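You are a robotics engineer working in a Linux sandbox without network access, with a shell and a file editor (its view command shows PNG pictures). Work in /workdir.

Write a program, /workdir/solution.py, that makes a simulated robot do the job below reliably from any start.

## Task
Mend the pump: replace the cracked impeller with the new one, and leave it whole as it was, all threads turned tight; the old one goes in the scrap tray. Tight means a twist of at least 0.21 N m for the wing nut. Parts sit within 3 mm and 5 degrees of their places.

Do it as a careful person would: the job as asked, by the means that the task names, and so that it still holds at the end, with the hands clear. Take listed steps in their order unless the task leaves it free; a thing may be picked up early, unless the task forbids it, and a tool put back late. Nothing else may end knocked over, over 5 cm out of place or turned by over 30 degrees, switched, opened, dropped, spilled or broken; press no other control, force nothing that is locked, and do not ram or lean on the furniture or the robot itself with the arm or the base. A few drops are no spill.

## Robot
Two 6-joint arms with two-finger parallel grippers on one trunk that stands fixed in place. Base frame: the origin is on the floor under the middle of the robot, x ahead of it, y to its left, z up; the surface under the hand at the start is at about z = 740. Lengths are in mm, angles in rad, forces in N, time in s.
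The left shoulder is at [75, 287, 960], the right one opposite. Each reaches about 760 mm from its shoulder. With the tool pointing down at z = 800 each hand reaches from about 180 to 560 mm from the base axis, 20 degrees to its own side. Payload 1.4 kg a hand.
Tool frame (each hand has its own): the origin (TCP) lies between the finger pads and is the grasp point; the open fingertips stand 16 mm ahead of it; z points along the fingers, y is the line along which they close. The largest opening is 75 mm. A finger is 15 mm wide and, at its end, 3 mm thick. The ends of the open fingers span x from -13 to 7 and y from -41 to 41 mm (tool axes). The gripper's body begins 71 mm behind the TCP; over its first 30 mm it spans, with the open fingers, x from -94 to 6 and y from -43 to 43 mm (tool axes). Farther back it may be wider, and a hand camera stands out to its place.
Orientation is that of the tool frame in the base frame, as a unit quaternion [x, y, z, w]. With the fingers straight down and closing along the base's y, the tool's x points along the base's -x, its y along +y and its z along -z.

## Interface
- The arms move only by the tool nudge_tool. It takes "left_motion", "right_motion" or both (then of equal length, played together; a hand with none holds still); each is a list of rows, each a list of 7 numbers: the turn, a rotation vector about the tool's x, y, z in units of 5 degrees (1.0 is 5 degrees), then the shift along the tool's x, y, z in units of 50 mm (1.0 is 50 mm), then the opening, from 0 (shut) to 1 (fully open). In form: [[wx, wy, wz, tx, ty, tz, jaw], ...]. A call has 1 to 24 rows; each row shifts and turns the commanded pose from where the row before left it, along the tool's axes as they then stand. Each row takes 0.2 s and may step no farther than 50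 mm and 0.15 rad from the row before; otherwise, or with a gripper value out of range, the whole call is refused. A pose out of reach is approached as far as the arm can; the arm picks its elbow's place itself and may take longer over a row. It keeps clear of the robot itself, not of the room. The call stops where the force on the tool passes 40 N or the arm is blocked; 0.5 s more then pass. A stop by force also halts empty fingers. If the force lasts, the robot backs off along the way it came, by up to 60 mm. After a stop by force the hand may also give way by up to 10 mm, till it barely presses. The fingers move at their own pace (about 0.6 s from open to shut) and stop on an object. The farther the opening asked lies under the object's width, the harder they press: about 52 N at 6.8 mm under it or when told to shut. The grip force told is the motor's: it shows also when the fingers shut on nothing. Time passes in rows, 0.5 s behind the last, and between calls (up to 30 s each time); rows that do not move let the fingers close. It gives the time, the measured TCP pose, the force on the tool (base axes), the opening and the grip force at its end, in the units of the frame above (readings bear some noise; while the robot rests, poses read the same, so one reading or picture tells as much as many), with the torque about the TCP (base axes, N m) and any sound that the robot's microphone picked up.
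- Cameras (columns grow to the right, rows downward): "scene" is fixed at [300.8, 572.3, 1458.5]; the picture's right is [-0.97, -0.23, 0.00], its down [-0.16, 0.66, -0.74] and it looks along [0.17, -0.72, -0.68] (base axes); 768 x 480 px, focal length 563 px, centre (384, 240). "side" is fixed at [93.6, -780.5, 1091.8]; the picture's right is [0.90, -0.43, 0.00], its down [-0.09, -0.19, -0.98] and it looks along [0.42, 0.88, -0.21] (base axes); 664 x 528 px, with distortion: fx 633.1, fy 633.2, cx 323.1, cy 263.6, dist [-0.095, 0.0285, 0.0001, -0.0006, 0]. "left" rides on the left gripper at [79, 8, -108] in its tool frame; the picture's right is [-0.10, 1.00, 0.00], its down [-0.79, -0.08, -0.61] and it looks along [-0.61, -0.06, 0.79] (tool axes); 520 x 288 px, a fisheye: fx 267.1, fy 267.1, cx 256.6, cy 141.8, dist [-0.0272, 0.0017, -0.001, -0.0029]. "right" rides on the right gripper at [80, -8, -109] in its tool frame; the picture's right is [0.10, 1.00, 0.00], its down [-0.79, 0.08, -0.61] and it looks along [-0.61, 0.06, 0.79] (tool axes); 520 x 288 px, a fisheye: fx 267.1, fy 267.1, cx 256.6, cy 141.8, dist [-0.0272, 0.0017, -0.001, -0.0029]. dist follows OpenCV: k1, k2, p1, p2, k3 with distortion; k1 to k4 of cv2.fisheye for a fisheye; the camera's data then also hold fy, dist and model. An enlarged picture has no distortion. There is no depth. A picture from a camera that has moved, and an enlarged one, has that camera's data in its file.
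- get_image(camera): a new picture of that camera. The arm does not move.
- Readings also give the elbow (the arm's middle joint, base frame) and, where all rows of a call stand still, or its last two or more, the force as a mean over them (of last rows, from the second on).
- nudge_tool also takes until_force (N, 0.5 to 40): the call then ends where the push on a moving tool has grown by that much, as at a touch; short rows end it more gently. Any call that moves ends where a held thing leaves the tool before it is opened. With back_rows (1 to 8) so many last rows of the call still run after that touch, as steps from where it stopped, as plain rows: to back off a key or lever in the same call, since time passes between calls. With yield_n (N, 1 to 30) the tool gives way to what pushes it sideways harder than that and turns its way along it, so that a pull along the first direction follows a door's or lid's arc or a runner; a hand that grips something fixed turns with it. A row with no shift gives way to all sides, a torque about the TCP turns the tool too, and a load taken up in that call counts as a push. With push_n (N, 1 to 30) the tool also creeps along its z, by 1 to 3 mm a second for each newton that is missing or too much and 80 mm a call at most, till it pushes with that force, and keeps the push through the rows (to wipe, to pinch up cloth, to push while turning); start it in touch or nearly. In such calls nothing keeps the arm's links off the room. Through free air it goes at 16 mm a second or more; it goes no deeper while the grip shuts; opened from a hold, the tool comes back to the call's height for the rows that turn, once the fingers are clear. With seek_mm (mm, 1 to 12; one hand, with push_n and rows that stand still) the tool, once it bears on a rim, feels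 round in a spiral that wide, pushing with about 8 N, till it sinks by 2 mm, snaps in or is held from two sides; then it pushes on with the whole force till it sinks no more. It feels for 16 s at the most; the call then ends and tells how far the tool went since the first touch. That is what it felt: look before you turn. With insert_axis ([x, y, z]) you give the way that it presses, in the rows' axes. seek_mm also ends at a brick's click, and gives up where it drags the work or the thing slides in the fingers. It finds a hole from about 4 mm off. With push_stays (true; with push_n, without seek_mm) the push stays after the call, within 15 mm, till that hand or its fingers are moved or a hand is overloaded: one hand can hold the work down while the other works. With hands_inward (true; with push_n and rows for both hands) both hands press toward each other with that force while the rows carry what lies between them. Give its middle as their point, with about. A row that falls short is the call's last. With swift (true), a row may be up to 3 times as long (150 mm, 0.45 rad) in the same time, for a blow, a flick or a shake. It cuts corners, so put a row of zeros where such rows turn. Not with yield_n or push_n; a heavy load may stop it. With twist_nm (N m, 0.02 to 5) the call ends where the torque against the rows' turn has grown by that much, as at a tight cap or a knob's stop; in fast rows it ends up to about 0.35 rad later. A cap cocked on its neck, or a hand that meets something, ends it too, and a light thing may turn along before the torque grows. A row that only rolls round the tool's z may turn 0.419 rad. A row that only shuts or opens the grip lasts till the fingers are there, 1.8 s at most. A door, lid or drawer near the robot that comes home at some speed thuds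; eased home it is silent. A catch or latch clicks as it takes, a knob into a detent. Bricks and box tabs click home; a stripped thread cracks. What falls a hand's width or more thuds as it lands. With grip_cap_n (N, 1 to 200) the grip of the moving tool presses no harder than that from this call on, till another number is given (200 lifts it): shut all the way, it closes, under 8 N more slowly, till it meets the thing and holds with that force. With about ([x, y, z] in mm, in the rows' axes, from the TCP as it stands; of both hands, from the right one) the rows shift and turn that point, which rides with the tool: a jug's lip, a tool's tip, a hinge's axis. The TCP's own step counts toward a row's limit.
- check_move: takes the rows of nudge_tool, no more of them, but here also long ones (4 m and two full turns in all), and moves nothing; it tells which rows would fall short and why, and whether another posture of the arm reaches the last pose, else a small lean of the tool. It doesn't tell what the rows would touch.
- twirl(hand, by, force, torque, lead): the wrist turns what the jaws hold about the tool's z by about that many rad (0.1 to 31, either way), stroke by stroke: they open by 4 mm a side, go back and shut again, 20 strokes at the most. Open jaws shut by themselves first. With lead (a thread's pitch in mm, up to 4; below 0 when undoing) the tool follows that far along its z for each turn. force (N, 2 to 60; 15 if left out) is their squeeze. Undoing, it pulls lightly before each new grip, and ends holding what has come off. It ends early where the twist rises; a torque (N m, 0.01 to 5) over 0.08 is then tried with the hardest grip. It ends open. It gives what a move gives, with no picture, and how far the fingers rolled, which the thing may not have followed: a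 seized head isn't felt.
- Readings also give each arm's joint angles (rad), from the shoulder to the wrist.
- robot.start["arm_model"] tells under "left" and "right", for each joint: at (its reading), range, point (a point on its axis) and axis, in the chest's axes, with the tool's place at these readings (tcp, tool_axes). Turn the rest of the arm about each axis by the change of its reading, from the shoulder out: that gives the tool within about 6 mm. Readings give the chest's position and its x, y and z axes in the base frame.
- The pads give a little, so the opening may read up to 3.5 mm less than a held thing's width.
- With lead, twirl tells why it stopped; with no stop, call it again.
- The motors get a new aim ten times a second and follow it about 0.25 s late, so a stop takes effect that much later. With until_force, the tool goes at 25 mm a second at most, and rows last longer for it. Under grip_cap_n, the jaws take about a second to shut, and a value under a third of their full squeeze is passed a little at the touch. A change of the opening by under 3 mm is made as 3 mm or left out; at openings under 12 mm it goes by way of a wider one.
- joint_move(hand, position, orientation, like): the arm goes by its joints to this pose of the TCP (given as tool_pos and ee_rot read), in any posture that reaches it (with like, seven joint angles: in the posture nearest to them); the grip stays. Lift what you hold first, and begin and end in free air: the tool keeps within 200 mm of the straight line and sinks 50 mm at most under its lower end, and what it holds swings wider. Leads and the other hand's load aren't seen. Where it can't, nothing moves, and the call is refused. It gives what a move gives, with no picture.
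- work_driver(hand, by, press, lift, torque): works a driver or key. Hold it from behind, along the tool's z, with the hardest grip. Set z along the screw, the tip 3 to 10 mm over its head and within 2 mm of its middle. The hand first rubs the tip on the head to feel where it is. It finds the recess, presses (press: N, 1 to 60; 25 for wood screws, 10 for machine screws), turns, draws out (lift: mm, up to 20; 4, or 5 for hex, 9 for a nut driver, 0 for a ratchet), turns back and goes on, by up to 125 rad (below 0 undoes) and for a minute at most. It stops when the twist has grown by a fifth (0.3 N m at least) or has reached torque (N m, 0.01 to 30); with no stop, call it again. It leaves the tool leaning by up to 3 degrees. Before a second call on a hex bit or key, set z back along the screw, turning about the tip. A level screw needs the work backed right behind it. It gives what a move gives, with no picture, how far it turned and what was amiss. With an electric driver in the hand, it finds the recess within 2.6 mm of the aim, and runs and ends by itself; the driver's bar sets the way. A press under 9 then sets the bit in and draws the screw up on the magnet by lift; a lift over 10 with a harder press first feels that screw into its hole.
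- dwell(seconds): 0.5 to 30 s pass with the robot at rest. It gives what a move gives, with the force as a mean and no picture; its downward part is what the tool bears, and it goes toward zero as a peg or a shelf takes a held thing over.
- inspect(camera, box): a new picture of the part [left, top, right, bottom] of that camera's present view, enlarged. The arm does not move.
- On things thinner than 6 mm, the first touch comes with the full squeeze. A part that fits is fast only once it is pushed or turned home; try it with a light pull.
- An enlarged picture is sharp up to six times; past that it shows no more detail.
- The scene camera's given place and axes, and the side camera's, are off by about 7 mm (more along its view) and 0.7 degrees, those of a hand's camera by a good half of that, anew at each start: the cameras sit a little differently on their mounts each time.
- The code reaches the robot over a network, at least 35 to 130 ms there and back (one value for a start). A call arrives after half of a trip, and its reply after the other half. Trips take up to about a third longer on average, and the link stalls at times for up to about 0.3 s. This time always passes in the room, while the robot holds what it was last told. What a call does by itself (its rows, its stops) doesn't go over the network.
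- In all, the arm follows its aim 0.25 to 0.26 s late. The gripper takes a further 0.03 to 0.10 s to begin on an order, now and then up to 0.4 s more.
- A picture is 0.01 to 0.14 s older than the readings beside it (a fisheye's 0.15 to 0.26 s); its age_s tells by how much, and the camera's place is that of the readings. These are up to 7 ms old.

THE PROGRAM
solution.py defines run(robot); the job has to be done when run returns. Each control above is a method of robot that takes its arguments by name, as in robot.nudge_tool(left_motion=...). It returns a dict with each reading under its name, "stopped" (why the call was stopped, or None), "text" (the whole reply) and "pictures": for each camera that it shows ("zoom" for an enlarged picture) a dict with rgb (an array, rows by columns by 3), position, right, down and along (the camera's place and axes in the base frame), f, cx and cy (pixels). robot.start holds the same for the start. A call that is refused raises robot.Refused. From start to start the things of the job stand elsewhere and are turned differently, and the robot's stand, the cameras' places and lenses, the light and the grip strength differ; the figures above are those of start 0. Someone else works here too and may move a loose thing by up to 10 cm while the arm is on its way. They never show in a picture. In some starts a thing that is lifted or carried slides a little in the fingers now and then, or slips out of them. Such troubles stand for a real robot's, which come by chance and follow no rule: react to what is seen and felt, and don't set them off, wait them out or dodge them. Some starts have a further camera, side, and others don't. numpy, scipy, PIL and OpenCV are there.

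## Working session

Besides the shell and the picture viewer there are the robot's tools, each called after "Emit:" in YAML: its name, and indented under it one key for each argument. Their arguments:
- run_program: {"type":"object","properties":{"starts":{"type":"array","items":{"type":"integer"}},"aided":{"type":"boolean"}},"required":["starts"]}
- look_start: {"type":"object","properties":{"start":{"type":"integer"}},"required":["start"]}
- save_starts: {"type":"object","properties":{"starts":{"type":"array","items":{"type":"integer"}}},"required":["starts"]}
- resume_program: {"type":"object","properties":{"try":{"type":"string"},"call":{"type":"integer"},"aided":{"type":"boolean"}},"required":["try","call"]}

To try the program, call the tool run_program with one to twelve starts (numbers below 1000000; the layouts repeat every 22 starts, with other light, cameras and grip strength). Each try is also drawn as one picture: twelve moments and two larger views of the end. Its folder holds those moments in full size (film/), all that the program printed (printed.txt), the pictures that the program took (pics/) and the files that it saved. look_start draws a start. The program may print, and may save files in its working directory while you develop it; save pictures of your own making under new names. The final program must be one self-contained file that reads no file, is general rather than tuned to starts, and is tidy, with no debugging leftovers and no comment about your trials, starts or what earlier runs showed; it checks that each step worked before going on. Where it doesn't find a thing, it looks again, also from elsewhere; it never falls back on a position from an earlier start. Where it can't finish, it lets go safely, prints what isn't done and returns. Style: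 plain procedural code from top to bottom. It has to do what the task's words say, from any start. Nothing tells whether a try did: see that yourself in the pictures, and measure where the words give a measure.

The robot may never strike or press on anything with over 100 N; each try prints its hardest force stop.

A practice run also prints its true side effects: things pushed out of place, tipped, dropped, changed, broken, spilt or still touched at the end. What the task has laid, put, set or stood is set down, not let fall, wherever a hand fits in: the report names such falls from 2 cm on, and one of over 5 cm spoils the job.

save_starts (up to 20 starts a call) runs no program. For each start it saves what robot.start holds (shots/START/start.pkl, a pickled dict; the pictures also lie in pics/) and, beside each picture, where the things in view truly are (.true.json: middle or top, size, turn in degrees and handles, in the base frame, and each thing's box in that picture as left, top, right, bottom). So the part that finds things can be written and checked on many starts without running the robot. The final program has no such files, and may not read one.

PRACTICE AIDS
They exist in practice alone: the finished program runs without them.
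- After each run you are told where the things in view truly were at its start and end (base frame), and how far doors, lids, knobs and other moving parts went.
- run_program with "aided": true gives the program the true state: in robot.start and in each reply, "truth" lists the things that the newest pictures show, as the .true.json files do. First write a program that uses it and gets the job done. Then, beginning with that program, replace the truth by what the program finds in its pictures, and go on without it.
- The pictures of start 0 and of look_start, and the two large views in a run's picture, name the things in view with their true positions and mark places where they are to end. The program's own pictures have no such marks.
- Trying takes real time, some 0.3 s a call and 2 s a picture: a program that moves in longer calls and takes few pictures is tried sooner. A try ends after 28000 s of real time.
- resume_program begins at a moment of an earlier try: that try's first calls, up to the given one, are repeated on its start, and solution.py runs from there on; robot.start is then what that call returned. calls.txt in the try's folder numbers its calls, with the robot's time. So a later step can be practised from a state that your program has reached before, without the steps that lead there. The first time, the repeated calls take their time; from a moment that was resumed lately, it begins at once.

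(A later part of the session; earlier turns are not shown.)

```bash
cd /workdir && cat src/e_look.py src/f_plan.py
```

```text
# ---------------------------------------------------------------- looking

SURE = 0.45  # the share of a thing's edges that must be found in a picture
FAINT = 0.34  # the same for a shiny nut that mirrors the mat, or a part that is turned from the light


def aim_picture(picture):
    """Give a hand's picture the camera's pose and the hand's shapes, by the present error model."""
    hand = picture['of']
    tool = tool_pose(hand, picture['q'])
    picture['pose'] = tool @ ARM[hand]['mount']
    picture['hand'] = placed(hand_shapes(picture['gap']), tool)
    return picture


def snap(hand, window=None):
    arm = ARM[hand]
    if window is None:
        picture = dict(JOB['robot'].get_image(camera=hand)['pictures'][hand], blur=0.8)
    else:
        picture = dict(JOB['robot'].inspect(camera=hand, box=[int(edge) for edge in window])['pictures']['zoom'], blur=1.0)
    q = refined(hand, arm['q'], camera_frame(picture) @ inv(arm['told_mount']))
    picture.update(of=hand, q=q, gap=arm['gap'])
    return aim_picture(picture)


def zoom(hand, point, radius):
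    """An enlarged picture of what lies within radius of a point."""
    lens = JOB['robot'].start['pictures'][hand]
    seen = apply(inv(tool_pose(hand) @ ARM[hand]['mount']), point)
    half = int(np.clip(lens['f'] * radius / np.linalg.norm(seen), 35, 130))
    column, row = np.clip(project(lens, seen), half, np.array(lens['rgb'].shape[1::-1]) - half).astype(int)
    return snap(hand, [column - half, row - half, column + half, row + half])


def fit_fingers(pictures, shift):
    """Shift the fingers on to their dark outlines. Gives the shift and the share of the outlines that was found."""
    eye, stiffness = pictures[0]['pose'][:3, 3], np.diag([3.0 ** -2] * 3 + [0.005 ** -2] * 3)
    for reach in (30, 20, 12, 8, 6, 4, 3, 3):
        found = []
        for picture in pictures:
            shapes = placed(finger_shapes(picture['gap']), shift)
            points, pixels, normals = model_edges(picture, shapes, np.eye(4), [], 4)
            beyond = [apply(picture['pose'], 400 * rays_of(picture, pixels + s * normals)) for s in (-1.5, 1.5)]
            before, after = (hidden(shapes, eye, side, 0) for side in beyond)
            keep = (before != after) & (apply(inv(shift), points)[:, 2] > -33)
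            points, pixels, normals = points[keep], pixels[keep], (normals * np.where(before, 1, -1)[:, None])[keep]
            rates = edge_rates(picture, points, pixels, normals, eye)
            found.append((rates, *nearest_edges(picture, pixels, normals, reach, True)))
        rates, distances, weights = (np.concatenate(column) for column in zip(*found))
        step, _ = robust_step(rates, distances, weights, reach, stiffness, offset(shift @ at(*eye), at(*eye)))
        shift = bump(at(*eye), step) @ inv(at(*eye)) @ shift
    return shift, (weights * (abs(distances - rates @ step) < 1.5)).mean()


def calibrate(hand):
    """Find where the hand's camera truly sits, from the fingers' outlines at three openings; if need be, over other ground."""
    told, best = ARM[hand]['told_mount'], 0.0
    guesses = [at(*told[:3, :2] @ aside) for aside in product(range(-8, 9, 4), repeat=2)]
    for x, y in ((330, 250), (330, 150), (270, 330)):
        move(hand, inv(JOB['stand']) @ at(x, SIDE[hand] * y, 900) @ pointing(0, 0))
        pictures = []
        for gap, window in ((15, (200, 50, 320, 170)), (38, (200, 50, 320, 170)), (75, (170, 20, 350, 200))):
            jaws(hand, gap, 5)
            pictures.append(dict(snap(hand, window), pose=told))
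        for shift, share in (fit_fingers(pictures, guess) for guess in guesses):
            if share > best:
                best, ARM[hand]['mount'] = share, inv(shift) @ told
        if best > 0.5:
            break
    move(hand, at(z=70) @ tool_pose(hand))
    if best < FAINT:
        raise Trouble('the %s camera does not show the fingers' % hand)


def held_pose(hand):
    return tool_pose(hand) @ ARM[hand]['grasp']


def held_shapes(hand):
    """The held part in its own frame, as far as the fingers squash it."""
    arm = ARM[hand]
    across = arm['grasp'][1, :3]
    return placed(PARTS[arm['holds']]['solids'], frame(np.eye(3) - arm['squash'] * np.outer(across, across)))


def part_shapes(names):
    return [body for name in names if name in PLACE for body in placed(PARTS[name]['solids'], PLACE[name])] + \
        [body for hand in HANDS if ARM[hand]['holds'] in names for body in placed(held_shapes(hand), held_pose(hand))]


def all_but(*names):
    return BODY + part_shapes([name for name in PARTS if name not in names])


def seated(name, within=3.0):
    """Whether a part is known to be at its place on the pump."""
    return name in PLACE and np.linalg.norm(offset(PLACE[name], PARTS[name]['seat'])[:3]) < within and tilt_of(PLACE[name]) < 4


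def over_seat(name, pose, margin=0.0):
    """Whether a part at pose is down on its shaft or studs, or within margin of touching them."""
    part = PARTS[name]
    return 'seat' in part and np.linalg.norm(offset(pose, part['seat'])[:2]) < 8 and pose[2, 3] < part['meets'] + margin


def on_pump(name):
    return name in PLACE and over_seat(name, PLACE[name], 3)


def standing(name):
    """Whether a part stands upright on the mat, the base plate or the tray's floor."""
    return tilt_of(PLACE[name]) < 8 and PLACE[name][2, 3] < PLATE + 8


def overturned(pose):
    return tilt_of(pose) > 130


def pump_shapes():
    """The pump and its cover, whose edges count only if it is seated. A missing cover may well lie on top."""
    cover = part_shapes(['cover']) or placed(COVER['solids'], at(z=SEAT))
    return BODY + [dict(body, outlined=seated('cover', 1.5)) for body in cover]


def bearings(pictures, doubt, guess=np.eye(4)):
    """Fit the pump to a hand's pictures and learn from it where the tool truly is. Tells whether that worked."""
    hand, q = pictures[0]['of'], pictures[0]['q']
    pivot = at(z=SEAT)
    shapes, others = placed(pump_shapes(), inv(pivot)), part_shapes([name for name in PARTS if name != 'cover'])
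    spread = np.diag([1, 1, 1, 0.005, 0.005, 0.005]) * doubt
    pose = hunt(pictures[0], shapes, guess @ pivot, spread, others, int(400 * doubt))
    pose, share, _ = fit(pictures[:1], shapes, pose, 2.5 * spread, others, (5, 4, 3), guess @ pivot)
    if share < SURE:
        return False
    pose, _, covariance = fit(pictures, shapes, pose, 2.5 * spread, others, (8, 6, 4, 3), guess @ pivot)
    tool = pivot @ inv(pose) @ tool_pose(hand, q)
    carry = lever(tool[:3, 3] - pivot[:3, 3])
    learn(hand, q, tool, carry @ covariance @ carry.T)
    for picture in pictures:
        aim_picture(picture)
    return True


def look(hand, name, pose):
    """An enlarged picture of a part at pose, after taking bearings from the pump."""
    part = PARTS[name]
    pictures = [snap(hand), zoom(hand, apply(pose, [0, 0, part['height'] / 2]), 1.1 * part['radius'] + 14)]
    at_pump = np.hypot(*pose[:2, 3]) < 80 and pose[2, 3] < SEAT + 90
    if not bearings(pictures, 2.5) and at_pump and not bearings(pictures, 8):
        raise Trouble('the pump is not where it was')
    return pictures[1]


def match(picture, solids, pose, spread, others):
    """The pose near the expected one at which solids fit the picture best, and the share of their edges found."""
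    starts = pose, hunt(picture, solids, pose, spread, others, 1500)
    fits = [fit([picture], solids, start, spread, others, expected=pose) for start in starts]
    return max(fits, key=lambda found: found[1])[:2]


def spot(hand, name, spread=(3, 3, 1.5, 0.01, 0.01, 0.1), sure=SURE):
    """Look at a part where it is thought to be and correct its place. Tells whether it is there."""
    picture = look(hand, name, PLACE[name])
    pose, share = match(picture, PARTS[name]['solids'], PLACE[name], np.diag(spread), all_but(name))
    there = share > (FAINT if name in NUTS and not on_pump(name) else sure)
    if there:
        PLACE[name] = pose
    return there


def examine(hand):
    """Measure how the held part sits in the fingers. Tells whether that worked."""
    arm = ARM[hand]
    name = arm['holds']
    picture = look(hand, name, held_pose(hand))
    tool, others = tool_pose(hand, picture['q']), all_but(name)
    expected = tool @ arm['grasp']
    axes = lever(expected[:3, 3] - tool[:3, 3]) @ np.kron(np.eye(2), tool[:3, :3])
    for slid in (1, 3):
        spread, found = axes @ np.diag([2 * slid, 0.7, 2 * slid, 0.02, 0.06 * slid, 0.04]), []
        for arm['squash'] in (arm['squash'], *PARTS[name]['squashes']):
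            found.append((*match(picture, held_shapes(hand), expected, spread, others), arm['squash']))
            if found[0][1] > 0.6:
                break
        pose, share, arm['squash'] = max(found, key=lambda fitted: fitted[1])
        if share > 0.9 * SURE:
            arm['grasp'] = inv(tool) @ pose
            return True
    return False


# ---------------------------------------------------------------- planning

OVER_ALL = 870.0  # a height that clears the whole pump
TRUNK = 140.0  # how far ahead of its axis the robot's own body ends
GRIPPER = np.vstack([np.mgrid[-94:7:20, -43:44:17.2, -101:-70:30].reshape(3, -1).T,  # its body
                     np.mgrid[40:101:15, -28:29:14, -128:-87:20].reshape(3, -1).T,  # its camera
                     *(ring(75, z, -56, count=20) for z in (-135, -170, -205))])  # the wrist


def grip_on(name, heading, lean):
    """The tool's pose in the frame of an upright part."""
    return at(z=PARTS[name]['grip_at']) @ pointing(heading, lean) @ at(2, 0, -7)


def opening_for(name):
    return PARTS[name]['gaps'][1] + 12


def raised(pose, height):
    return at(z=max(height - pose[2, 3], 0)) @ pose


def posture(hand, tool):
    """The joint angles for a tool pose with the elbow up, or None."""
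    heading = heading_to(hand, tool)
    roll = wrap(yaw_of(tool) - heading)
    swivel, wrist = SIDE[hand] * np.radians([-heading - yaw_of(JOB['stand']), roll])
    return joints_for(hand, tool, np.array([swivel, 0.7, 1.2, 1.0, 1.57, wrist])) if abs(roll) < 135 else None


def clearance(points, solids):
    """How far the points stay from the mat and from the solids, up to 30 mm."""
    least = min(points[:, 2].min() - MAT, 30)
    for body in solids:
        near = points[((points - body['middle']) ** 2).sum(1) < (body['radius'] + 30) ** 2]
        if len(near) and body['filled']:
            least = min(least, (near @ body['planes'][:, :3].T + body['planes'][:, 3]).max(1).min())
    return least


def ease(hand, tool, name, obstacles):
    """How well a hand can work on a part at this tool pose and lift it from there; below 0 it can't."""
    free = min(room(hand, posture(hand, tool)), (apply(JOB['stand'] @ tool, GRIPPER)[:, 0].min() - TRUNK) / 200, 0.3)
    if free > 0:
        free = min(free, room(hand, posture(hand, raised(tool, OVER_ALL + PARTS[name]['height'] + 10))))
    if free > 0:
        fingers = apply(tool, edge_points(finger_shapes(opening_for(name)), 4))
        fingers = np.vstack([fingers + [0, 0, rise] for rise in (0, 20, 40)])
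        free = min(free, (clearance(fingers, obstacles) + 2) / 10, (clearance(apply(tool, GRIPPER), obstacles) - 10) / 60)
    return free - 0.06


def best_way(name, targets, tight_fit=False):
    """The hand and the grip with which a part is best taken and brought to one of the targets, or None."""
    obstacles, ways = all_but(name), []
    leans = PARTS[name]['fitting_leans'] if tight_fit or over_seat(name, targets[0]) else LEANS
    for hand, heading, lean in product(HANDS, PARTS[name]['headings'], leans):
        grip = grip_on(name, heading, lean)
        first = ease(hand, PLACE[name] @ grip, name, obstacles) if tilt_of(PLACE[name]) < 25 else -1
        both = min(first, max(ease(hand, target @ grip, name, obstacles) for target in targets)) if first > 0 else first
        if both > 0:
            twist = abs(wrap(yaw_of(PLACE[name] @ grip) - heading_to(hand, PLACE[name])))
            ways.append((both - 0.005 * abs(lean - 15) - 0.0003 * twist, hand, grip))
    return max(ways, key=lambda way: way[0])[1:] if ways else None


def rescue_way(name):
    """A hand and a grip for a part that lies, leans or stands hard by something, as much from its top as can be, or None."""
    part, obstacles, own = PARTS[name], all_but(name), part_shapes([name])
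    points, grips = np.r_[GRIPPER, edge_points(finger_shapes(part['gaps'][1] + 6), 8)], []
    choices = product(part['headings'], (0, -12, 12, -24, 24), range(-104, 105, 8), (0, 3, 6), (7, 10, 13))
    for heading, askew, slant, lower, back in choices:
        grip = at(z=part['grip_at'] - lower) @ pointing(heading + askew, slant) @ at(2, 0, -back)
        _, sideways, upward = PLACE[name][2, :3] @ grip[:3, :3]
        if upward < -0.64:
            cost = max(abs(slant), 20) + abs(askew) * (name in NUTS) + 3 * back + 2 * abs(lower - 3) + 40 * abs(sideways)
            grips.append((cost, grip))
    grips = [grip for _, grip in sorted(grips, key=lambda entry: entry[0])]
    for wanted, grip, hand in product((0.06, 0.0), grips, HANDS):
        tool = PLACE[name] @ grip
        if clearance(apply(tool, points), own) > -1 and ease(hand, tool, name, obstacles) > wanted:
            return hand, grip
    return None


def rim_way(name):
    """A hand and a grip for the overturned cover, with one finger in its hollow and one on its rim, or None."""
    obstacles, ways = all_but(name), []
    for hand, side, askew, heading, lean in product(HANDS, (0, 180), range(-40, 41, 20), (90, -90), (20, 8, 32, 44)):
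        grip = OVER @ at(yaw=side + askew) @ at(24, 0, -7) @ pointing(heading, lean) @ at(0.7, 0, -16)
        free = ease(hand, PLACE[name] @ grip, name, obstacles)
        if free > 0:
            ways.append((free - 0.005 * abs(lean - 20) - 0.002 * abs(askew), hand, grip))
    return max(ways, key=lambda way: way[0])[1:] if ways else None


def alike(name, pose):
    """The poses in which a part is as good as at pose."""
    return [pose @ at(yaw=yaw) for yaw in range(0, 360, PARTS[name]['symmetry'])]


def best_target(hand, targets):
    """The one of the targets to which the hand brings what it holds most easily."""
    name, grip = ARM[hand]['holds'], inv(ARM[hand]['grasp'])
    obstacles = all_but(name)
    eases = [ease(hand, target @ grip, name, obstacles) for target in targets]
    if max(eases) < -0.02:
        raise Trouble('the %s cannot be brought there as it is held' % name)
    turns = [abs(wrap(yaw_of(target) - yaw_of(held_pose(hand)))) for target in targets]
    return targets[np.argmax(np.array(eases) - 0.0001 * np.array(turns))]


def travel(hand, goal, gap=None):
    """Go up, across and down to goal, no higher than the things on the way call for."""
    arm, start = ARM[hand], tool_pose(hand)
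    first, last = (heading_to(hand, pose) + wrap(yaw_of(pose) - heading_to(hand, pose)) for pose in (start, goal))
    middle = bump(start, np.r_[(goal[:3, 3] - start[:3, 3]) / 2, 0, 0, np.radians(last - first) / 2])
    points = np.r_[GRIPPER, edge_points(finger_shapes(max(arm['gap'], gap or 0)), 3)]
    if arm['holds']:
        points = np.r_[points, apply(arm['grasp'], edge_points(held_shapes(hand), 1)[::3])]
    obstacles = all_but(arm['holds'])
    for height in np.arange(min(start[2, 3], goal[2, 3]), 1000, 8):
        corners = [raised(pose, height) for pose in (start, middle, goal)]
        across = [corners[0], *line(*corners[:2]), *line(*corners[1:])]
        swept = (apply(pose, points) for pose in across)
        if all(there[:, 2].min() > MAT + 48 and clearance(there, obstacles) > 14 for there in swept):
            break
    if follow(hand, line(start, corners[0], 20) + across):
        raise Trouble('something is in the %s hand\'s way' % hand)
    settle(hand)
    move(hand, goal, gap)


def rest(hand):
    """Take a hand up and back to its own side."""
    goal = inv(JOB['stand']) @ at(260, SIDE[hand] * 370, 990) @ pointing(0, 0)
    if np.linalg.norm(offset(goal, tool_pose(hand))[:3]) > 60:
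        travel(hand, goal)


def hand_over_poses(hand):
    """The tool's poses for passing a part to the other hand: first pointing down, then level and facing it."""
    side, base = SIDE[hand], inv(JOB['stand'])
    return (base @ at(430, side * 170, 980) @ pointing(0, 10),
            base @ at(470, side * 20, 985) @ pointing(-side * 75, 90) @ at(yaw=-side * 90))


def withdraw(hand):
    """Draw a level hand back from the other one and point it down again; an empty one goes to its own side."""
    empty = not ARM[hand]['holds']
    if empty:
        jaws(hand, 45, 1)
    move(hand, tool_pose(hand) @ at(z=-40), stride=12)
    move(hand, hand_over_poses(hand)[0])
    if empty:
        rest(hand)


def make_way(hand):
    rest(other_than(hand))


def nearest_hand(place):
    return min(HANDS, key=lambda hand: np.linalg.norm(place[:2] - shoulder(hand)))


def other_than(hand):
    return HANDS[1 - HANDS.index(hand)]
```

```bash
cd /workdir && cat src/g_handle.py src/h_find.py
```

```text
# ---------------------------------------------------------------- handling

GENTLE = 6  # N: a squeeze that leaves the bore of a rubber part round enough for its shaft


def grip_point(name):
    return np.array([0, 0, PARTS[name]['grip_at']])


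def from_below(grasp):
    """Whether the fingers come at a part from under its foot."""
    return tilt_of(grasp) < 45


def pinch(hand, name):
    """Shut the fingers on a part and check that it is between them."""
    narrow, wide = PARTS[name]['rim_gaps' if from_below(inv(tool_pose(hand)) @ PLACE[name]) else 'gaps']
    jaws(hand, 0, 1, grip_cap_n=200)
    if not narrow < ARM[hand]['gap'] < wide:
        jaws(hand, 0, 4)
    if not narrow < ARM[hand]['gap'] < wide:
        raise Trouble('the fingers did not close on the %s' % name)


def hold(hand, name):
    """Note that a pinched part now goes with the hand."""
    grasp = inv(tool_pose(hand)) @ PLACE.pop(name)
    if not from_below(grasp):
        grasp[1, 3] -= apply(grasp, grip_point(name))[1]
    ARM[hand].update(holds=name, grasp=grasp, squash=0.0, load=PARTS[name]['weight'])


def let_go(hand):
    """Ease off, open the fingers and lift the hand clear of the part."""
    arm = ARM[hand]
    arm['load'] = 0.0
    play(hand, [aim_for(hand, arm['q'])] * 3)
    jaws(hand, opening_for(release(hand)), 1)
    move(hand, at(z=40) @ tool_pose(hand), stride=12)


def close_in(hand, goal):
    """Go the last bit of the way, and correct till the tool is there."""
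    for _ in range(5):
        move(hand, goal, stride=4)
        if abs(offset(goal, tool_pose(hand))[:3]).max() < 1.7:
            break


def reach_for(hand, name, grip):
    """Bring the open fingers round a part, with looks at it from ever closer by. Into a hollow they go along its axis."""
    up = -PLACE[name][:3, 2] if from_below(grip) else np.array([0, 0, 1])
    make_way(hand)
    travel(hand, at(*55 * up) @ PLACE[name] @ grip, opening_for(name))
    for height in (24, 10):
        if not (spot(hand, name) if standing(name) or seated(name) else spot(hand, name, (3, 3, 3, 0.05, 0.05, 0.08))):
            raise Trouble('the %s is not where it was' % name)
        move(hand, at(*height * up) @ PLACE[name] @ grip, stride=8)
    close_in(hand, PLACE[name] @ grip)


def carry_to(hand, pose, stride=25.0):
    move(hand, pose @ inv(ARM[hand]['grasp']), stride=stride)


def bear_to(hand, poses, press=0.0):
    """Lead the held part through poses at which it may be in touch with something."""
    return follow(hand, [pose @ inv(ARM[hand]['grasp']) for pose in poses], press=press)


def height_of(hand):
    return held_pose(hand)[2, 3]


def draw_out(hand):
    """Bring the held part out from under the pump's housing, pipes and lugs, if it reaches under them."""
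    pose = held_pose(hand)
    points = apply(pose, edge_points(held_shapes(hand), 6))
    outward = np.r_[pose[:2, 3] / np.linalg.norm(pose[:2, 3]), 0]
    for out in range(0, 70, 8):
        if all(clearance(points + out * outward + [0, 0, rise], BODY) > 4 for rise in range(28, 100, 8)):
            break
    if out:
        lifted = at(z=14) @ pose
        bear_to(hand, line(pose, lifted, 5) + line(lifted, at(*out * outward) @ lifted, 8))


def set_down(hand, pose):
    """Lower the held part till it stands at pose, and let go of it."""
    carry_to(hand, at(z=14) @ pose, 10)
    bear_to(hand, line(held_pose(hand), at(z=-7) @ pose, 4))
    if height_of(hand) > pose[2, 3] + 4:
        bear_to(hand, [at(z=-2) @ pose], 3)
    if height_of(hand) > pose[2, 3] + 5:
        raise Trouble('something is in the way of the %s' % ARM[hand]['holds'])
    let_go(hand)


def touch_down(hand):
    """Lower the held part till it rests on whatever is below it."""
    pose = held_pose(hand)
    while height_of(hand) < pose[2, 3] + 6 and pose[2, 3] > MAT - 20:
        pose = at(z=-5) @ pose
        bear_to(hand, [pose])


def push_on(hand, seat, most):
    """Push the held part down as far as it goes, with a slight wiggle and no more force than it takes."""
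    part = PARTS[ARM[hand]['holds']]
    force = 2
    while force <= most:
        before = height_of(hand)
        below = raised(seat, before - 4)
        wiggle = [at(np.cos(a), np.sin(a)) @ below @ at(yaw=part['wiggle'] * np.sin(a)) for a in np.arange(6) * np.pi / 3]
        if bear_to(hand, (wiggle if before > part['meets'] - 4 and force < 12 else []) + [below], force):
            return
        went = before - height_of(hand)
        if went < 3 and height_of(hand) < seat[2, 3] - 0.15 * force:
            most = min(most, force + 4 * (force < 26))
        force += 4 if went < 3 else -2 if went > 10 and force > 2 else 0
    bear_to(hand, [raised(seat, height_of(hand) + 0.25 * most - 2)] * 2, 1)


def miss_of(hand, meeting):
    """How far the held part is off its shaft or studs, seen from above. While it rests on them its height is known."""
    foot, eye = held_pose(hand)[:3, 3], (tool_pose(hand) @ ARM[hand]['mount'])[:3, 3]
    if abs(foot[2] - meeting[2, 3]) < 2.5:
        foot = foot + (foot - eye) * np.clip(meeting[2, 3] - foot[2], -1, 1.5) / (foot[2] - eye[2])
    return foot[:2] - meeting[:2, 3]


def enter(hand, seat):
    """Put the held part on its shaft or studs: touch down, see how far off it is, and touch down nearer."""
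    arm, name = ARM[hand], ARM[hand]['holds']
    part = PARTS[name]
    meeting, rubber = raised(seat, part['meets']), len(part['squashes']) > 0
    travel(hand, at(z=28) @ meeting @ inv(arm['grasp']))
    if rubber:
        jaws(hand, 0, 5, grip_cap_n=GENTLE)
    if not examine(hand):
        raise Trouble('the %s does not sit in the fingers as it should' % name)
    carry_to(hand, at(z=18) @ meeting, 5)
    shift = np.zeros(2)
    for aside in [(0, 0)] * 5 + [*ring(1.5, 0, count=6)[:, :2]] + [(0, 0)] * 3:
        carry_to(hand, at(z=9) @ meeting, 5)
        bear_to(hand, [at(*(shift + aside), z) @ meeting for z in np.linspace(7, -7, 7)])
        if not examine(hand):
            raise Trouble('the %s does not sit in the fingers as it should' % name)
        miss = miss_of(hand, meeting) - aside
        if np.linalg.norm(miss) < 2.2 or height_of(hand) < meeting[2, 3] - 4:
            push_on(hand, at(*aside) @ seat, 6)
            if rubber and height_of(hand) < meeting[2, 3] - 3:
                jaws(hand, 0, 3, grip_cap_n=200)
                push_on(hand, at(*aside) @ seat, part['push'])
            if height_of(hand) < meeting[2, 3] - 5:
                return
        shift -= 0.8 * miss
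    raise Trouble('the %s does not go on' % name)


def pull_off(hand):
    """Draw the held part straight up off its shaft or studs, with no more force than it takes. Tells whether it came."""
    part = PARTS[ARM[hand]['holds']]
    seat = at(*part['seat'][:3, 3], yaw_of(held_pose(hand)))
    force = 2
    while height_of(hand) < part['meets'] + 2 + 0.3 * force:
        before = height_of(hand)
        if force > part['pull'] or bear_to(hand, [raised(seat, before + rise) for rise in (3, 6)], -force):
            bear_to(hand, [raised(seat, height_of(hand) - 0.25 * force)] * 2)
            return False
        went = height_of(hand) - before
        force += 3 if went < 3 else -2 if went > 8 and force > 2 else 0
    return True


# ---------------------------------------------------------------- finding

CELL = 3.0
GRID = np.mgrid[-450:451:CELL, -450:451:CELL].transpose(1, 2, 0)
AROUND = ((0, 0), (-110, 0), (110, 0), (0, 210), (0, -210), (-110, 210), (-110, -210), (110, 210), (110, -210))


def ground(places):
    """The height of what a thing would rest on at these places: the mat, the pump's base plate or the tray's floor."""
    heights = np.where((abs(places) < (65, 85)).all(-1), PLATE, MAT)
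    if 'tray' in PLACE:
        inside = (abs((places - PLACE['tray'][:2, 3]) @ PLACE['tray'][:2, :2]) < (48, 58)).all(-1)
        heights = np.where(inside, MAT + 4, heights)
    return heights


def hull_of(cells):
    filled = np.uint8(cells)
    if cells.any():
        cv2.fillConvexPoly(filled, cv2.convexHull(cv2.findNonZero(filled)), 1)
    return filled > 0


def plan_view(picture, others):
    """Cell by cell, where a picture shows the bare mat, and where it shows something unknown on the board."""
    heights = ground(GRID) if others else np.full(GRID.shape[:2], MAT)
    points = np.dstack([GRID, heights + 0.5])
    eye = picture['pose'][:3, 3]
    pixels, shown = in_view(picture, apply(inv(picture['pose']), points))
    shown &= np.linalg.norm(points - eye, axis=2) < 2.2 * (eye[2] - MAT)
    shown[shown] = ~hidden([*others, *picture['hand']], eye, points[shown])
    smooth = shown & (cv2.remap(contrast(picture), pixels.astype(np.float32), None, cv2.INTER_LINEAR) < 0.3)
    plain = ndimage.binary_erosion(smooth & (heights == MAT) & (abs(warmth(picture, pixels)) < 0.6))
    patches, _ = ndimage.label(plain)
    bare = plain & (patches == np.bincount(patches[plain], 1 / (100 ** 2 + (GRID[plain] ** 2).sum(1)), 1).argmax())
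    clear = bare | ndimage.binary_erosion(smooth & (heights > MAT), iterations=2)
    steps = ndimage.morphological_gradient(heights, 3) > 0
    board = ndimage.binary_erosion(shown & hull_of(bare | (heights > MAT)), iterations=2)
    return bare, board & ~ndimage.binary_dilation(clear) & ~steps


def islands(picture, part, others):
    """The places where a picture shows something about as large as a part on the mat, the clearest first."""
    unknown = plan_view(picture, others)[1].astype(np.float32)
    inner, outer = (cv2.GaussianBlur(unknown, (0, 0), width * part['radius'] / CELL) for width in (0.5, 1.2))
    excess = inner - 0.8 * outer
    peaks = (excess == cv2.dilate(excess, np.ones((9, 9)))) & (excess > 0.1)
    eye = picture['pose'][:3, 3]
    return (GRID[peaks] + (eye[:2] - GRID[peaks]) * 0.35 * part['height'] / (eye[2] - MAT))[np.argsort(-excess[peaks])][:4]


def recognise(picture, part, poses, slack, others, doubt=1):
    """The best fit of a part within about slack of one of the poses, however turned, and the share of its edges found."""
    rough, fine = np.diag([slack, slack, 2, 0.01, 0.01, 0.17]), np.diag([3, 3, 1, 0.005, 0.005, 0.05]) * doubt
    starts = [hunt(picture, part['solids'], bump(pose, np.radians([0, 0, 0, 0, 0, yaw])), rough, others)
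              for pose in poses for yaw in range(0, part['symmetry'], 30)]
    fits = [fit([picture], part['solids'], start, fine, others, (6, 4, 3, 3)) for start in starts]
    return max(fits, key=lambda found: found[1])[:2]


def clues(picture, part, others, last):
    """Points near which a picture shows edges that nothing known accounts for: the clearest and those
    near the last place first. A part that was last over the pump may also lie on its top."""
    eye, points = picture['pose'][:3, 3], np.dstack([GRID, ground(GRID) + 1])
    pixels, shown = in_view(picture, apply(inv(picture['pose']), points))
    shown[shown] = ~hidden(picture['hand'], eye, points[shown], -3)
    weights = 1.0 * (shown & ndimage.binary_erosion(hull_of(JOB['bare']), iterations=3))
    weights[shown] = np.where(hidden(others, eye, points[shown]), 0.4, weights[shown])
    strange = np.float32(np.clip((contrast(picture) - 0.15) / 0.25, 0, 1) * ~known_edges(picture, others).any(0))
    strange = cv2.remap(cv2.GaussianBlur(strange, (0, 0), 1.5), pixels.astype(np.float32), None, cv2.INTER_LINEAR)
    heat = cv2.GaussianBlur(strange * weights, (0, 0), 0.5 * part['radius'] / CELL)
    peaks = (heat == ndimage.maximum_filter(heat, int(1.4 * part['radius'] / CELL))) & (heat > 0.03)
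    found, depth = [], 0.3 * part['radius']
    for foot, clearness in zip(points[peaks], heat[peaks]):
        sight = np.linspace(foot, eye, 80, endpoint=False)
        point = sight[np.argmin(hidden(others, eye, sight, -depth) | (sight[:, 2] < foot[2] + depth))]
        found.append((clearness / (1 + ((point[:2] - last) ** 2).sum() / 130 ** 2), point))
    on_top = [np.r_[last, SEAT + 20]] if np.hypot(*last) < 70 else []
    return [point for _, point in sorted(found, key=lambda clue: -clue[0])[:6]] + on_top


def merit_of(picture, solids, pose, others, spacing):
    """Grows with the edges of solids at pose that a picture bears out, and falls with those that it doesn't."""
    _, pixels, normals = model_edges(picture, solids, pose, [*others, *picture['hand']], spacing)
    if len(pixels) < 12:
        return 0.0
    distances, weights = nearest_edges(picture, pixels, normals, 3)
    return (weights * (abs(distances) < 1.2) - 0.3) @ balance(normals)


def can_rest(part, pose, slack=0):
    """Whether a part can come to rest so tilted."""
    return tilt_of(pose) < part['topples'] + slack or 'rim_gaps' in part and overturned(pose)


def recognise_anyhow(picture, part, point, others):
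    """The merits and poses of fits of a part that stands, leans or lies near a point."""
    camera, radius, middle = picture['pose'], part['radius'], at(z=part['height'] / 2)
    solids, sight = placed(part['solids'], inv(middle)), camera[:3, 3] - point
    scale = 28 * np.linalg.norm(sight) / radius / picture['f']
    small = sketch(picture, others, scale)
    steps = radius * np.mgrid[-1:1.01:0.08, -1:1.01:0.08].reshape(2, -1).T @ np.c_[camera[:3, :2].T, np.zeros((2, 3))]
    rotations = [(at(yaw=yaw) @ side)[:3, :3] for side in (np.eye(4), OVER) for yaw in range(0, part['symmetry'], 10)]
    rotations += list(Rotation.random(14 * part['symmetry'], random_state=0).as_matrix())
    corners, starts = edge_points(solids, 1), []
    for rotation in [rotation for rotation in rotations if can_rest(part, rotation)]:
        sunk = max(ground(point[:2]) - point[2] - (corners @ rotation[2]).min(), 0)
        pose = frame(rotation, point + sight * sunk / sight[2])
        edges = model_edges(small, solids, pose, picture['hand'], 4)
        if len(edges[0]) > 12:
            marks = (scores(small, edges, point, steps) - 0.1) @ balance(edges[2])
            starts.append((marks.max(), bump(pose, steps[marks.argmax()])))
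    spread, fits = np.kron(np.eye(2), camera[:3, :3]) * [0.06 * radius, 0.06 * radius, 10, 0.12, 0.12, 0.12], []
    for _, pose in sorted(starts, key=lambda start: -start[0])[:30]:
        pose = fit([small], solids, hunt(small, solids, pose, spread, others, 300), spread, others, (3, 3, 2))[0]
        pose = fit([picture], solids, pose, spread, others)[0]
        fits.append((merit_of(picture, solids, pose, others, 2 / scale), pose @ inv(middle)))
    return fits


def lookout(hand, place):
    """A picture from where the hand's camera sees a place on the mat well clear of the fingers."""
    ahead = at(*shoulder(hand), 965, heading_to(hand, at(*place)))
    distance = np.linalg.norm(place - shoulder(hand))
    out = np.clip(distance - 110, 230, 410)
    make_way(hand)
    travel(hand, ahead @ at(out) @ pointing(0, np.clip(np.degrees(np.arctan2(distance - out + 100, 300)) - 19, -10, 30)), 75)
    return snap(hand)


def anchor(pose):
    """Move the pump's frame to where the pump was seen."""
    shift = at(*pose[:2, 3], 0, wrap(yaw_of(pose), 180))
    JOB['stand'] = JOB['stand'] @ shift
    JOB['bare'] = np.zeros(GRID.shape[:2], bool)
    for name in PLACE:
        if not on_pump(name):
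            PLACE[name] = inv(shift) @ PLACE[name]


def find_pump(hand):
    """Look for the pump till the hand has its bearings from it."""
    pump = dict(solids=placed(pump_shapes(), at(z=-MAT)), radius=95, height=100, symmetry=180)
    for place in AROUND:
        picture = lookout(hand, np.array(place))
        fits = [recognise(picture, pump, [at(*island, MAT)], 26, [], 6) for island in [(0, 0), *islands(picture, pump, [])]]
        pose, share = max(fits, key=lambda found: found[1])
        if share > 0.38:
            moved = np.linalg.norm(offset(pose, at(z=MAT))[[0, 1, 5]] * [1, 1, 100]) > 8
            if 'bare' not in JOB or ARM[hand]['sightings'] and moved:
                before = JOB['stand']
                anchor(pose)
                pose = inv(JOB['stand']) @ before @ pose
            pose = at(*pose[:3, 3]) @ at(yaw=wrap(yaw_of(pose), 180))
            if bearings([aim_picture(picture), zoom(hand, apply(pose, [0, 0, 55]), 110)], 8, pose @ at(z=-MAT)):
                return
    raise Trouble('the pump is nowhere to be seen')


def grounded(picture, name, pose):
    """A fitted pose, made upright if it all but is, and slid along the line of sight on to the ground if that is near."""
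    pose = at(*pose[:3, 3], yaw_of(pose)) if tilt_of(pose) < 4 else pose
    points = apply(pose, edge_points(PARTS[name]['solids'], 1))
    sight = picture['pose'][:3, 3] - pose[:3, 3]
    over = points[:, 2].min() - ground(points[points[:, 2] < points[:, 2].min() + 1, :2].mean(0))
    return at(*(-sight * over / sight[2])) @ pose if abs(over) < 7 else pose


def plausible(picture, name, pose):
    """Whether a part at pose would rest on something and be clear of all else, and the picture shows its colour there."""
    part, others = PARTS[name], all_but(name)
    middles = apply(pose, [body['middle'] for body in part['solids'] if body['filled']])
    pixels, shown = in_view(picture, apply(inv(picture['pose']), middles))
    shown &= ~hidden([*others, *picture['hand']], picture['pose'][:3, 3], middles)
    apart = all(np.linalg.norm(offset(pose, there)[:3]) > 0.9 * min(part['radius'], PARTS[other]['radius'])
                for other, there in PLACE.items() if other not in (name, 'tray'))
    points = apply(pose, edge_points(part['solids'], 3))
    least = -6 if overturned(pose) else -np.inf
    rests = least < clearance(points, others) < 11 and points[:, 2].min() > MAT - 11
    coldest, warmest = part['warmth']
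    return apart and rests and shown.mean() > 0.4 and coldest < np.median(warmth(picture, pixels[shown])) < warmest


def scan(hand, place, names):
    """Look over the mat round a place: note where it is bare, and where those of the named parts are that are missing."""
    picture = lookout(hand, place)
    bearings([picture], 4)
    for name in names:
        part = PARTS[name]
        for island in [] if name in PLACE else islands(picture, part, all_but(name)):
            close = zoom(hand, [*island, MAT + part['height'] / 2], 1.4 * part['radius'] + 20)
            pose, share = recognise(close, part, [at(*island, ground(island))], 0.25 * part['radius'] + 2, all_but(name))
            if share > part.get('sure', SURE) and plausible(close, name, pose):
                PLACE[name] = grounded(close, name, pose)
                break
    JOB['bare'] |= plan_view(picture, all_but())[0]
    return picture


def comb(picture, name, last):
    """Search all that a hand's picture shows for a loose part, however it lies, and note its place if it is there."""
    part, others, best = PARTS[name], all_but(name), 6.5
    for point in clues(picture, part, others, last):
        close = zoom(picture['of'], point, 1.9 * part['radius'] + 14)
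        for merit, pose in recognise_anyhow(close, part, point, others):
            if merit > best and can_rest(part, pose, 3) and plausible(close, name, pose):
                best, PLACE[name] = merit, grounded(close, name, pose)
        if best > 13:
            break


def find_on_pump(hand, name):
    """Tells whether a part is on its shaft or studs, and notes how it sits there."""
    part = PARTS[name]
    poses = [at(z=rise) @ part['seat'] for rise in part['stops']]
    pose, share = recognise(look(hand, name, poses[len(poses) // 2]), part, poses, 1.5, all_but(name))
    if share > SURE:
        PLACE[name] = pose
    return share > SURE


def find(name):
    """Look for a part from ever more places round where it was last seen."""
    last = PLACE.pop(name, np.eye(4))[:2, 3]
    for step in AROUND:
        place = np.clip(last + step, (-130, -330), (130, 330))
        hand = nearest_hand(place)
        picture = scan(hand, place, ['tray'])
        if name != 'tray':
            comb(picture, name, last)
            if on_pump(name) or name not in PLACE and np.hypot(*place) < 100:
                find_on_pump(hand, name)
        if name in PLACE:
            return
    raise Trouble('the %s is nowhere to be seen' % name)


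def survey():
    """Take bearings with both hands, map the mat and find the new impeller and the tray."""
    for hand in HANDS:
        find_pump(hand)
        for x, y in ((0, 0), (0, 200), (-130, 280)):
            scan(hand, np.array([x, SIDE[hand] * y]), ['tray', 'new impeller'])
    for name in ('tray', 'new impeller'):
        if name not in PLACE:
            find(name)
```

```bash
cd /workdir && cat src/i_job.py; ls runs | tail -30
```

```text
# ---------------------------------------------------------------- moving parts about


def stance(hand):
    """The held part's pose on the mat with the tool heading along x: upright, or as nearly so as the hand can lean.
    A part that is held from below stays upside down."""
    grip = inv(ARM[hand]['grasp'])
    pose = OVER if from_below(ARM[hand]['grasp']) else np.eye(4)
    pose = at(yaw=-yaw_of(pose @ grip)) @ pose
    along = (pose @ grip)[:3, 2]
    lean = np.arctan2(along[0], -along[2])
    pose = frame(turn([0, lean - np.clip(lean, -0.63, 0.7), 0])) @ pose
    return at(z=MAT - apply(pose, edge_points(PARTS[ARM[hand]['holds']]['solids'], 1))[:, 2].min()) @ pose


def free_room():
    """Cell by cell, how far the mat is free all round."""
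    free = ndimage.distance_transform_edt(JOB['bare']) * CELL
    for other, pose in PLACE.items():
        free = np.minimum(free, np.linalg.norm(GRID - pose[:2, 3], axis=2) - PARTS[other]['radius'] - 15)
    return free


def room_to_pass(name):
    """Whether there is a free place on the mat at which both hands can take a part."""
    obstacles = all_but(name)
    poses = [at(*place, MAT) for place in GRID[::5, ::5][free_room()[::5, ::5] > PARTS[name]['radius'] + 4]]
    return any(all(ease(hand, pose @ grip_on(name, heading_to(hand, pose), 15), name, obstacles) > 0.1 for hand in HANDS)
               for pose in poses)


def free_places(hand):
    """Poses in which the held part would stand wholly on the bare mat: first the near, roomy and handy ones on its side."""
    stood, free = stance(hand), free_room()
    below = np.insert(GRID[::2, ::2].reshape(-1, 2), 2, MAT - 1, axis=1)
    footprint = below[hidden(placed(PARTS[ARM[hand]['holds']]['solids'], stood), np.array([0, 0, 5000]), below, -3)]
    here, found = held_pose(hand)[:2, 3], []
    for place, swing in product(GRID[::5, ::5][free[::5, ::5] > 15], (0, 60, -60, 120, -120)):
        pose = at(*place, 0, heading_to(hand, at(*place)) + swing)
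        margin = ndimage.map_coordinates(free, (apply(pose, footprint)[:, :2] - GRID[0, 0]).T / CELL, order=0).min()
        if margin > 3:
            way = np.linalg.norm(place - here) + 0.5 * np.linalg.norm(place - shoulder(hand))
            across = max(-SIDE[hand] * place[1] - 80, 0)
            found.append((way + 3 * across + 2 * abs(swing) - 8 * min(margin, 20), pose @ stood))
    return [pose for _, pose in sorted(found, key=lambda entry: entry[0])]


def parking(hand, helper=None):
    """A pose on the bare mat for the held part, within easy reach of the hand and of the helper, if any."""
    name, grip = ARM[hand]['holds'], inv(ARM[hand]['grasp'])
    obstacles = all_but(name)
    for helpers, wanted, pose in product(([helper], []) if helper else ([],), (0.15, 0.06, 0.0), free_places(hand)):
        tools = [(hand, pose @ grip)]
        tools += [(one, at(*pose[:2, 3], MAT) @ grip_on(name, heading_to(one, pose), 15)) for one in helpers]
        if all(ease(one, tool, name, obstacles) > wanted for one, tool in tools):
            return pose
    raise Trouble('there is no free place for the %s' % name)


def park(hand, helper=None):
    """Set the held part down on the mat. One that is held aslant tips on to its foot as the fingers open."""
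    name = ARM[hand]['holds']
    travel(hand, at(z=30) @ parking(hand, helper) @ inv(ARM[hand]['grasp']))
    examine(hand)
    pose = parking(hand, helper)
    if np.linalg.norm(offset(at(z=30) @ pose, held_pose(hand)) * [1, 1, 1, 50, 50, 50]) > 15:
        travel(hand, at(z=30) @ pose @ inv(ARM[hand]['grasp']))
    try:
        set_down(hand, pose)
    except Trouble:
        JOB['bare'] &= np.linalg.norm(GRID - pose[:2, 3], axis=2) > 10
        raise
    if not standing(name):
        PLACE[name] = at(*PLACE[name][:2, 3], MAT, yaw_of(PLACE[name]))
    if not spot(hand, name):
        raise Trouble('the %s does not stand where it was put' % name)


def pick_up(name, hand, grip):
    """Take a part, off its shaft or studs if it is on them. Gives the hand."""
    reach_for(hand, name, grip)
    engaged = on_pump(name) and tilt_of(PLACE[name]) < 12
    pinch(hand, name)
    hold(hand, name)
    if not engaged:
        draw_out(hand)
    elif not pull_off(hand):
        raise Trouble('the %s does not come off' % name)
    return hand


def hand_over(giver):
    """Hold out the cover that was taken from below, and take it by its boss with the other hand. Gives that hand."""
    name, taker = ARM[giver]['holds'], other_than(giver)
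    ready, level = hand_over_poses(giver)
    travel(giver, ready)
    move(giver, level)
    ready, level = hand_over_poses(taker)
    travel(taker, ready, opening_for(name))
    PLACE[name] = held_pose(giver)
    grips = [grip_on(name, heading, 15) for heading in PARTS[name]['headings']]
    grip = min(grips, key=lambda grip: np.linalg.norm(offset(level, PLACE[name] @ grip)[3:]))
    for distance, doubt in ((55, 3), (30, 1), (14, 1)):
        move(taker, PLACE[name] @ at(z=distance) @ grip, stride=12)
        if not spot(taker, name, doubt * np.array([3, 3, 3, 0.03, 0.03, 0.03]), FAINT):
            raise Trouble('the %s does not sit in the fingers as it should' % name)
    close_in(taker, PLACE[name] @ grip)
    pinch(taker, name)
    hold(taker, name)
    ARM[giver].update(holds=None, load=0.0)
    withdraw(giver)
    withdraw(taker)
    return taker


def put_aside(name, helper=None):
    """Take a part as it lies and stand it on the mat."""
    upside_down = overturned(PLACE[name])
    way = rim_way(name) if upside_down else best_way(name, [PLACE[name]]) or rescue_way(name)
    if way is None:
        raise Trouble('the %s is out of reach' % name)
    hand = pick_up(name, *way)
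    park(hand_over(hand) if upside_down else hand, helper)


def fetch(name, targets):
    """Pick up a part so that it can be brought to one of the targets; where no hand can do both, by way of the mat."""
    for _ in range(3):
        way = best_way(name, targets, on_pump(name) and room_to_pass(name))
        if way:
            return pick_up(name, *way)
        put_aside(name, nearest_hand(targets[0][:3, 3]))
    raise Trouble('the %s cannot be brought where it belongs' % name)


# ---------------------------------------------------------------- the wing nuts

PITCH = 1.0
TWIST = 0.35  # N m as the motors read it: well over what is asked, whatever their friction adds
SWING_GAP = 52  # an opening at which the turning fingers clear both the wings and the cover's boss
ON_STUD = (0.7, 0.7, 1.5, 0.01, 0.01, 0.08)


def at_nut(hand, name, angle):
    """The tool's pose on a nut at its present height, turned by angle from the arm's own heading."""
    seat = PARTS[name]['seat']
    return raised(seat, PLACE[name][2, 3]) @ grip_on(name, heading_to(hand, seat) + angle, 13)


def angle_at(hand, name, pose):
    return wrap(yaw_of(pose) - heading_to(hand, PARTS[name]['seat']))


def come_to_nut(name):
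    """Bring the open fingers round a nut on its stud. Gives the hand."""
    hand = nearest_hand(PARTS[name]['seat'][:3, 3])
    make_way(hand)
    travel(hand, at(z=45) @ at_nut(hand, name, 0), SWING_GAP)
    if not find_on_pump(hand, name):
        raise Trouble('the %s is not on its stud' % name)
    for height in (22, 8, 0):
        move(hand, at(z=height) @ at_nut(hand, name, 0), stride=8)
    return hand


def turn_to(hand, name, angle, press=0.0):
    """Turn the tool round a nut's stud, briskly if it has far to go."""
    start = angle_at(hand, name, tool_pose(hand))
    count = int(max(np.ceil(abs(angle - start) / 16), 2))
    follow(hand, [at_nut(hand, name, step) for step in np.linspace(start, angle, count + 1)[1:]], press=press, swift=count > 2)


def regrip(hand, name, way, behind=0):
    """Take a nut by its wing tips for a stroke (way 1 undoes it, -1 does it up); a grip from behind bears more twist."""
    jaws(hand, SWING_GAP, 1)
    for again in range(3):
        angle = wrap(angle_at(hand, name, PLACE[name]) + way * 10, 180) - way * (10 + behind)
        if again and abs(angle - angle_at(hand, name, tool_pose(hand))) < 3:
            break
        turn_to(hand, name, angle)
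        if np.linalg.norm(offset(at_nut(hand, name, angle), tool_pose(hand))[:2]) > 12:
            raise Trouble('a finger is caught on the %s' % name)
        if not spot(hand, name, ON_STUD) and not find_on_pump(hand, name):
            raise Trouble('the %s is not on its stud' % name)
    for _ in range(3):
        if np.linalg.norm(offset(at_nut(hand, name, angle), tool_pose(hand))[:3]) > 2.5:
            move(hand, at_nut(hand, name, angle), stride=4)
    pinch(hand, name)
    return angle


def stroke(hand, name, angle, end, press=0.0):
    """Turn the pinched nut from angle to end."""
    PLACE[name] = bump(PLACE[name], np.r_[0, 0, PITCH * (end - angle) / 360, 0, 0, np.radians(end - angle)])
    turn_to(hand, name, end, press)
    return end


def unscrew(name):
    """Undo a nut and lift it off. Gives the hand that holds it."""
    hand = come_to_nut(name)
    free_at = PARTS[name]['seat'][2, 3] + PARTS[name]['rests_at']
    for count in range(24):
        angle = regrip(hand, name, 1, 0 if count else 6)
        if not count:
            angle = stroke(hand, name, angle, min(angle + 25, 90))
        elif PLACE[name][2, 3] > free_at - 0.4 or count > 14:
            angle = stroke(hand, name, angle, 0)
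            hold(hand, name)
            before = held_pose(hand)
            if pull_off(hand):
                return hand
            PLACE[release(hand)] = before
        stroke(hand, name, angle, 90)
    raise Trouble('the %s does not come off' % name)


def tighten(hand, name, angle):
    """Turn the pinched nut on in small steps, feeling the twist. Tells whether it is tight before the stroke ends."""
    arm = ARM[hand]
    gap, twists = arm['gap'], [0.0, 0.0]
    while angle > -92 and np.mean(twists[-2:]) < TWIST and abs(arm['gap'] - gap) < 1.3 and twists[-1] > max(twists) - 0.15:
        angle = stroke(hand, name, angle, max(angle - (12 if max(twists[-2:]) < 0.12 else 3), -92))
        twists.append(arm['torque'][2] + np.cross(tool_pose(hand)[:3, 3] - PLACE[name][:3, 3], arm['force'])[2] / 1000)
    play(hand, [aim_for(hand, arm['q'])] * 2)
    return np.mean(twists[-2:]) >= TWIST


def do_up(name):
    """Run a nut down its stud and turn it tight."""
    hand, seat, tight = come_to_nut(name), PARTS[name]['seat'][2, 3], False
    for _ in range(28):
        near = PLACE[name][2, 3] < seat + 1.1
        angle = regrip(hand, name, -1, 7 if near else 0)
        if near or PLACE[name][2, 3] < seat + 1.1:
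            tight = tighten(hand, name, angle)
        else:
            stroke(hand, name, angle, -90, 3 if PLACE[name][2, 3] > seat + PARTS[name]['rests_at'] - 0.8 else 0)
        if tight:
            break
    jaws(hand, SWING_GAP, 1)
    turn_to(hand, name, 0)
    move(hand, at(z=25) @ tool_pose(hand), stride=12)
    if not (tight and find_on_pump(hand, name) and PLACE[name][2, 3] < seat + 2):
        raise Trouble('the %s is not tight on the cover' % name)


# ---------------------------------------------------------------- the job


def take_off(name):
    """Take a nut or the cover off the pump and stand it on the mat."""
    if name in NUTS and on_pump(name):
        park(unscrew(name))
    elif not standing(name):
        put_aside(name)


def in_tray(name):
    x, y, z = apply(inv(PLACE['tray']) @ PLACE[name], [0, 0, PARTS[name]['height'] / 2])
    return abs(x) < 32 and abs(y) < 42 and z < 38


def scrap(name):
    """Stand a part in the tray."""
    if not in_tray(name):
        targets = [PLACE['tray'] @ at(z=4, yaw=yaw) for yaw in range(0, 360, 30)]
        hand = fetch(name, targets)
        target = best_target(hand, targets)
        turned = inv(PLACE['tray']) @ target
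        travel(hand, at(z=60) @ target @ inv(ARM[hand]['grasp']))
        if not spot(hand, 'tray'):
            raise Trouble('the tray is not where it was')
        examine(hand)
        set_down(hand, PLACE['tray'] @ turned)
        if not (spot(hand, name) and spot(hand, 'tray') and in_tray(name)):
            raise Trouble('the %s is not in the tray' % name)


def is_on(name):
    """Whether a part is as far down on its shaft or studs as it goes without being turned."""
    lowest = PARTS[name]['seat'][2, 3] + PARTS[name]['rests_at']
    return on_pump(name) and PLACE[name][2, 3] < lowest + 2.4 and tilt_of(PLACE[name]) < 6


def put_on(name):
    """Put a part on its shaft or studs."""
    if not is_on(name):
        seat = PARTS[name]['seat']
        seats = [seat @ at(yaw=yaw) for yaw in range(0, 360, 20)] if name in NUTS else alike(name, seat)
        hand = fetch(name, seats)
        seat = best_target(hand, seats)
        enter(hand, seat)
        let_go(hand)
        PLACE[name] = at(z=PARTS[name]['rests_at']) @ seat
        if not (spot(hand, name, (1, 1, 3, 0.02, 0.02, 0.05)) and is_on(name)):
            raise Trouble('the %s has not gone home' % name)


def screw_on(name):
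    put_on(name)
    do_up(name)


def free_hands():
    """Set down or leave in place whatever is held, and take the open hands up."""
    for hand in sorted(HANDS, key=lambda hand: bool(ARM[hand]['holds'])):
        if tilt_of(tool_pose(hand)) < 125 and tool_pose(hand)[2, 3] > 930:
            withdraw(hand)
    for hand in HANDS:
        arm = ARM[hand]
        arm['trim'] = np.zeros(6)
        if arm['holds'] and not over_seat(arm['holds'], held_pose(hand), -4):
            try:
                park(hand)
            except Trouble as trouble:
                print('Mishap: %s.' % trouble)
                if arm['holds']:
                    touch_down(hand)
        if arm['holds']:
            let_go(hand)
        elif tool_pose(hand)[2, 3] < 900:
            play(hand, [aim_for(hand, arm['q'])] * 2)
            jaws(hand, max(arm['gap'], 45), 1)
            move(hand, at(z=40) @ tool_pose(hand), stride=12)


def attempt(step, name):
    """Do a step; after a mishap, free the hands, see how things stand and try again."""
    for count in range(6):
        try:
            if count:
                free_hands()
                if count > 1:
                    survey()
                for sought in ['tray'] * (step is scrap) + [name]:
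                    find(sought)
            return step(name)
        except (Trouble, JOB['robot'].Refused) as trouble:
            print('Mishap: %s.' % trouble)
    raise Trouble('too many mishaps with the %s' % name)


STEPS = [(take_off, 'left nut', 'take off the left nut'), (take_off, 'right nut', 'take off the right nut'),
         (take_off, 'cover', 'lift off the cover'), (scrap, 'old impeller', 'put the old impeller in the tray'),
         (put_on, 'new impeller', 'fit the new impeller'), (put_on, 'cover', 'put the cover back'),
         (screw_on, 'left nut', 'tighten the left nut'), (screw_on, 'right nut', 'tighten the right nut')]


def run(robot):
    set_up(robot)
    PLACE.clear()
    PLACE.update({name: PARTS[name]['seat'] for name in (*NUTS, 'cover', 'old impeller')})
    done = 0
    try:
        for hand in HANDS:
            calibrate(hand)
        survey()
        for step, name, _ in STEPS:
            attempt(step, name)
            done += 1
    except Exception as trouble:
        print('Stopped: %s. Not done: %s.' % (trouble, ', '.join(words for _, _, words in STEPS[done:])))
    try:
        free_hands()
        for hand in HANDS:
            rest(hand)
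    except (Trouble, robot.Refused) as trouble:
        print('The hands could not be taken back: %s.' % trouble)
053_start219
054_start0
054_start1
054_start14
054_start15
054_start21
054_start3
054_start5
054_start9
055_start5
056_start21
057_start1
058_start14
059_start300
059_start301
059_start302
059_start303
059_start304
059_start305
059_start306
059_start307
059_start308
059_start309
059_start310
059_start311
060_start322
060_start344
060_start366
061_start344
061_start366
```

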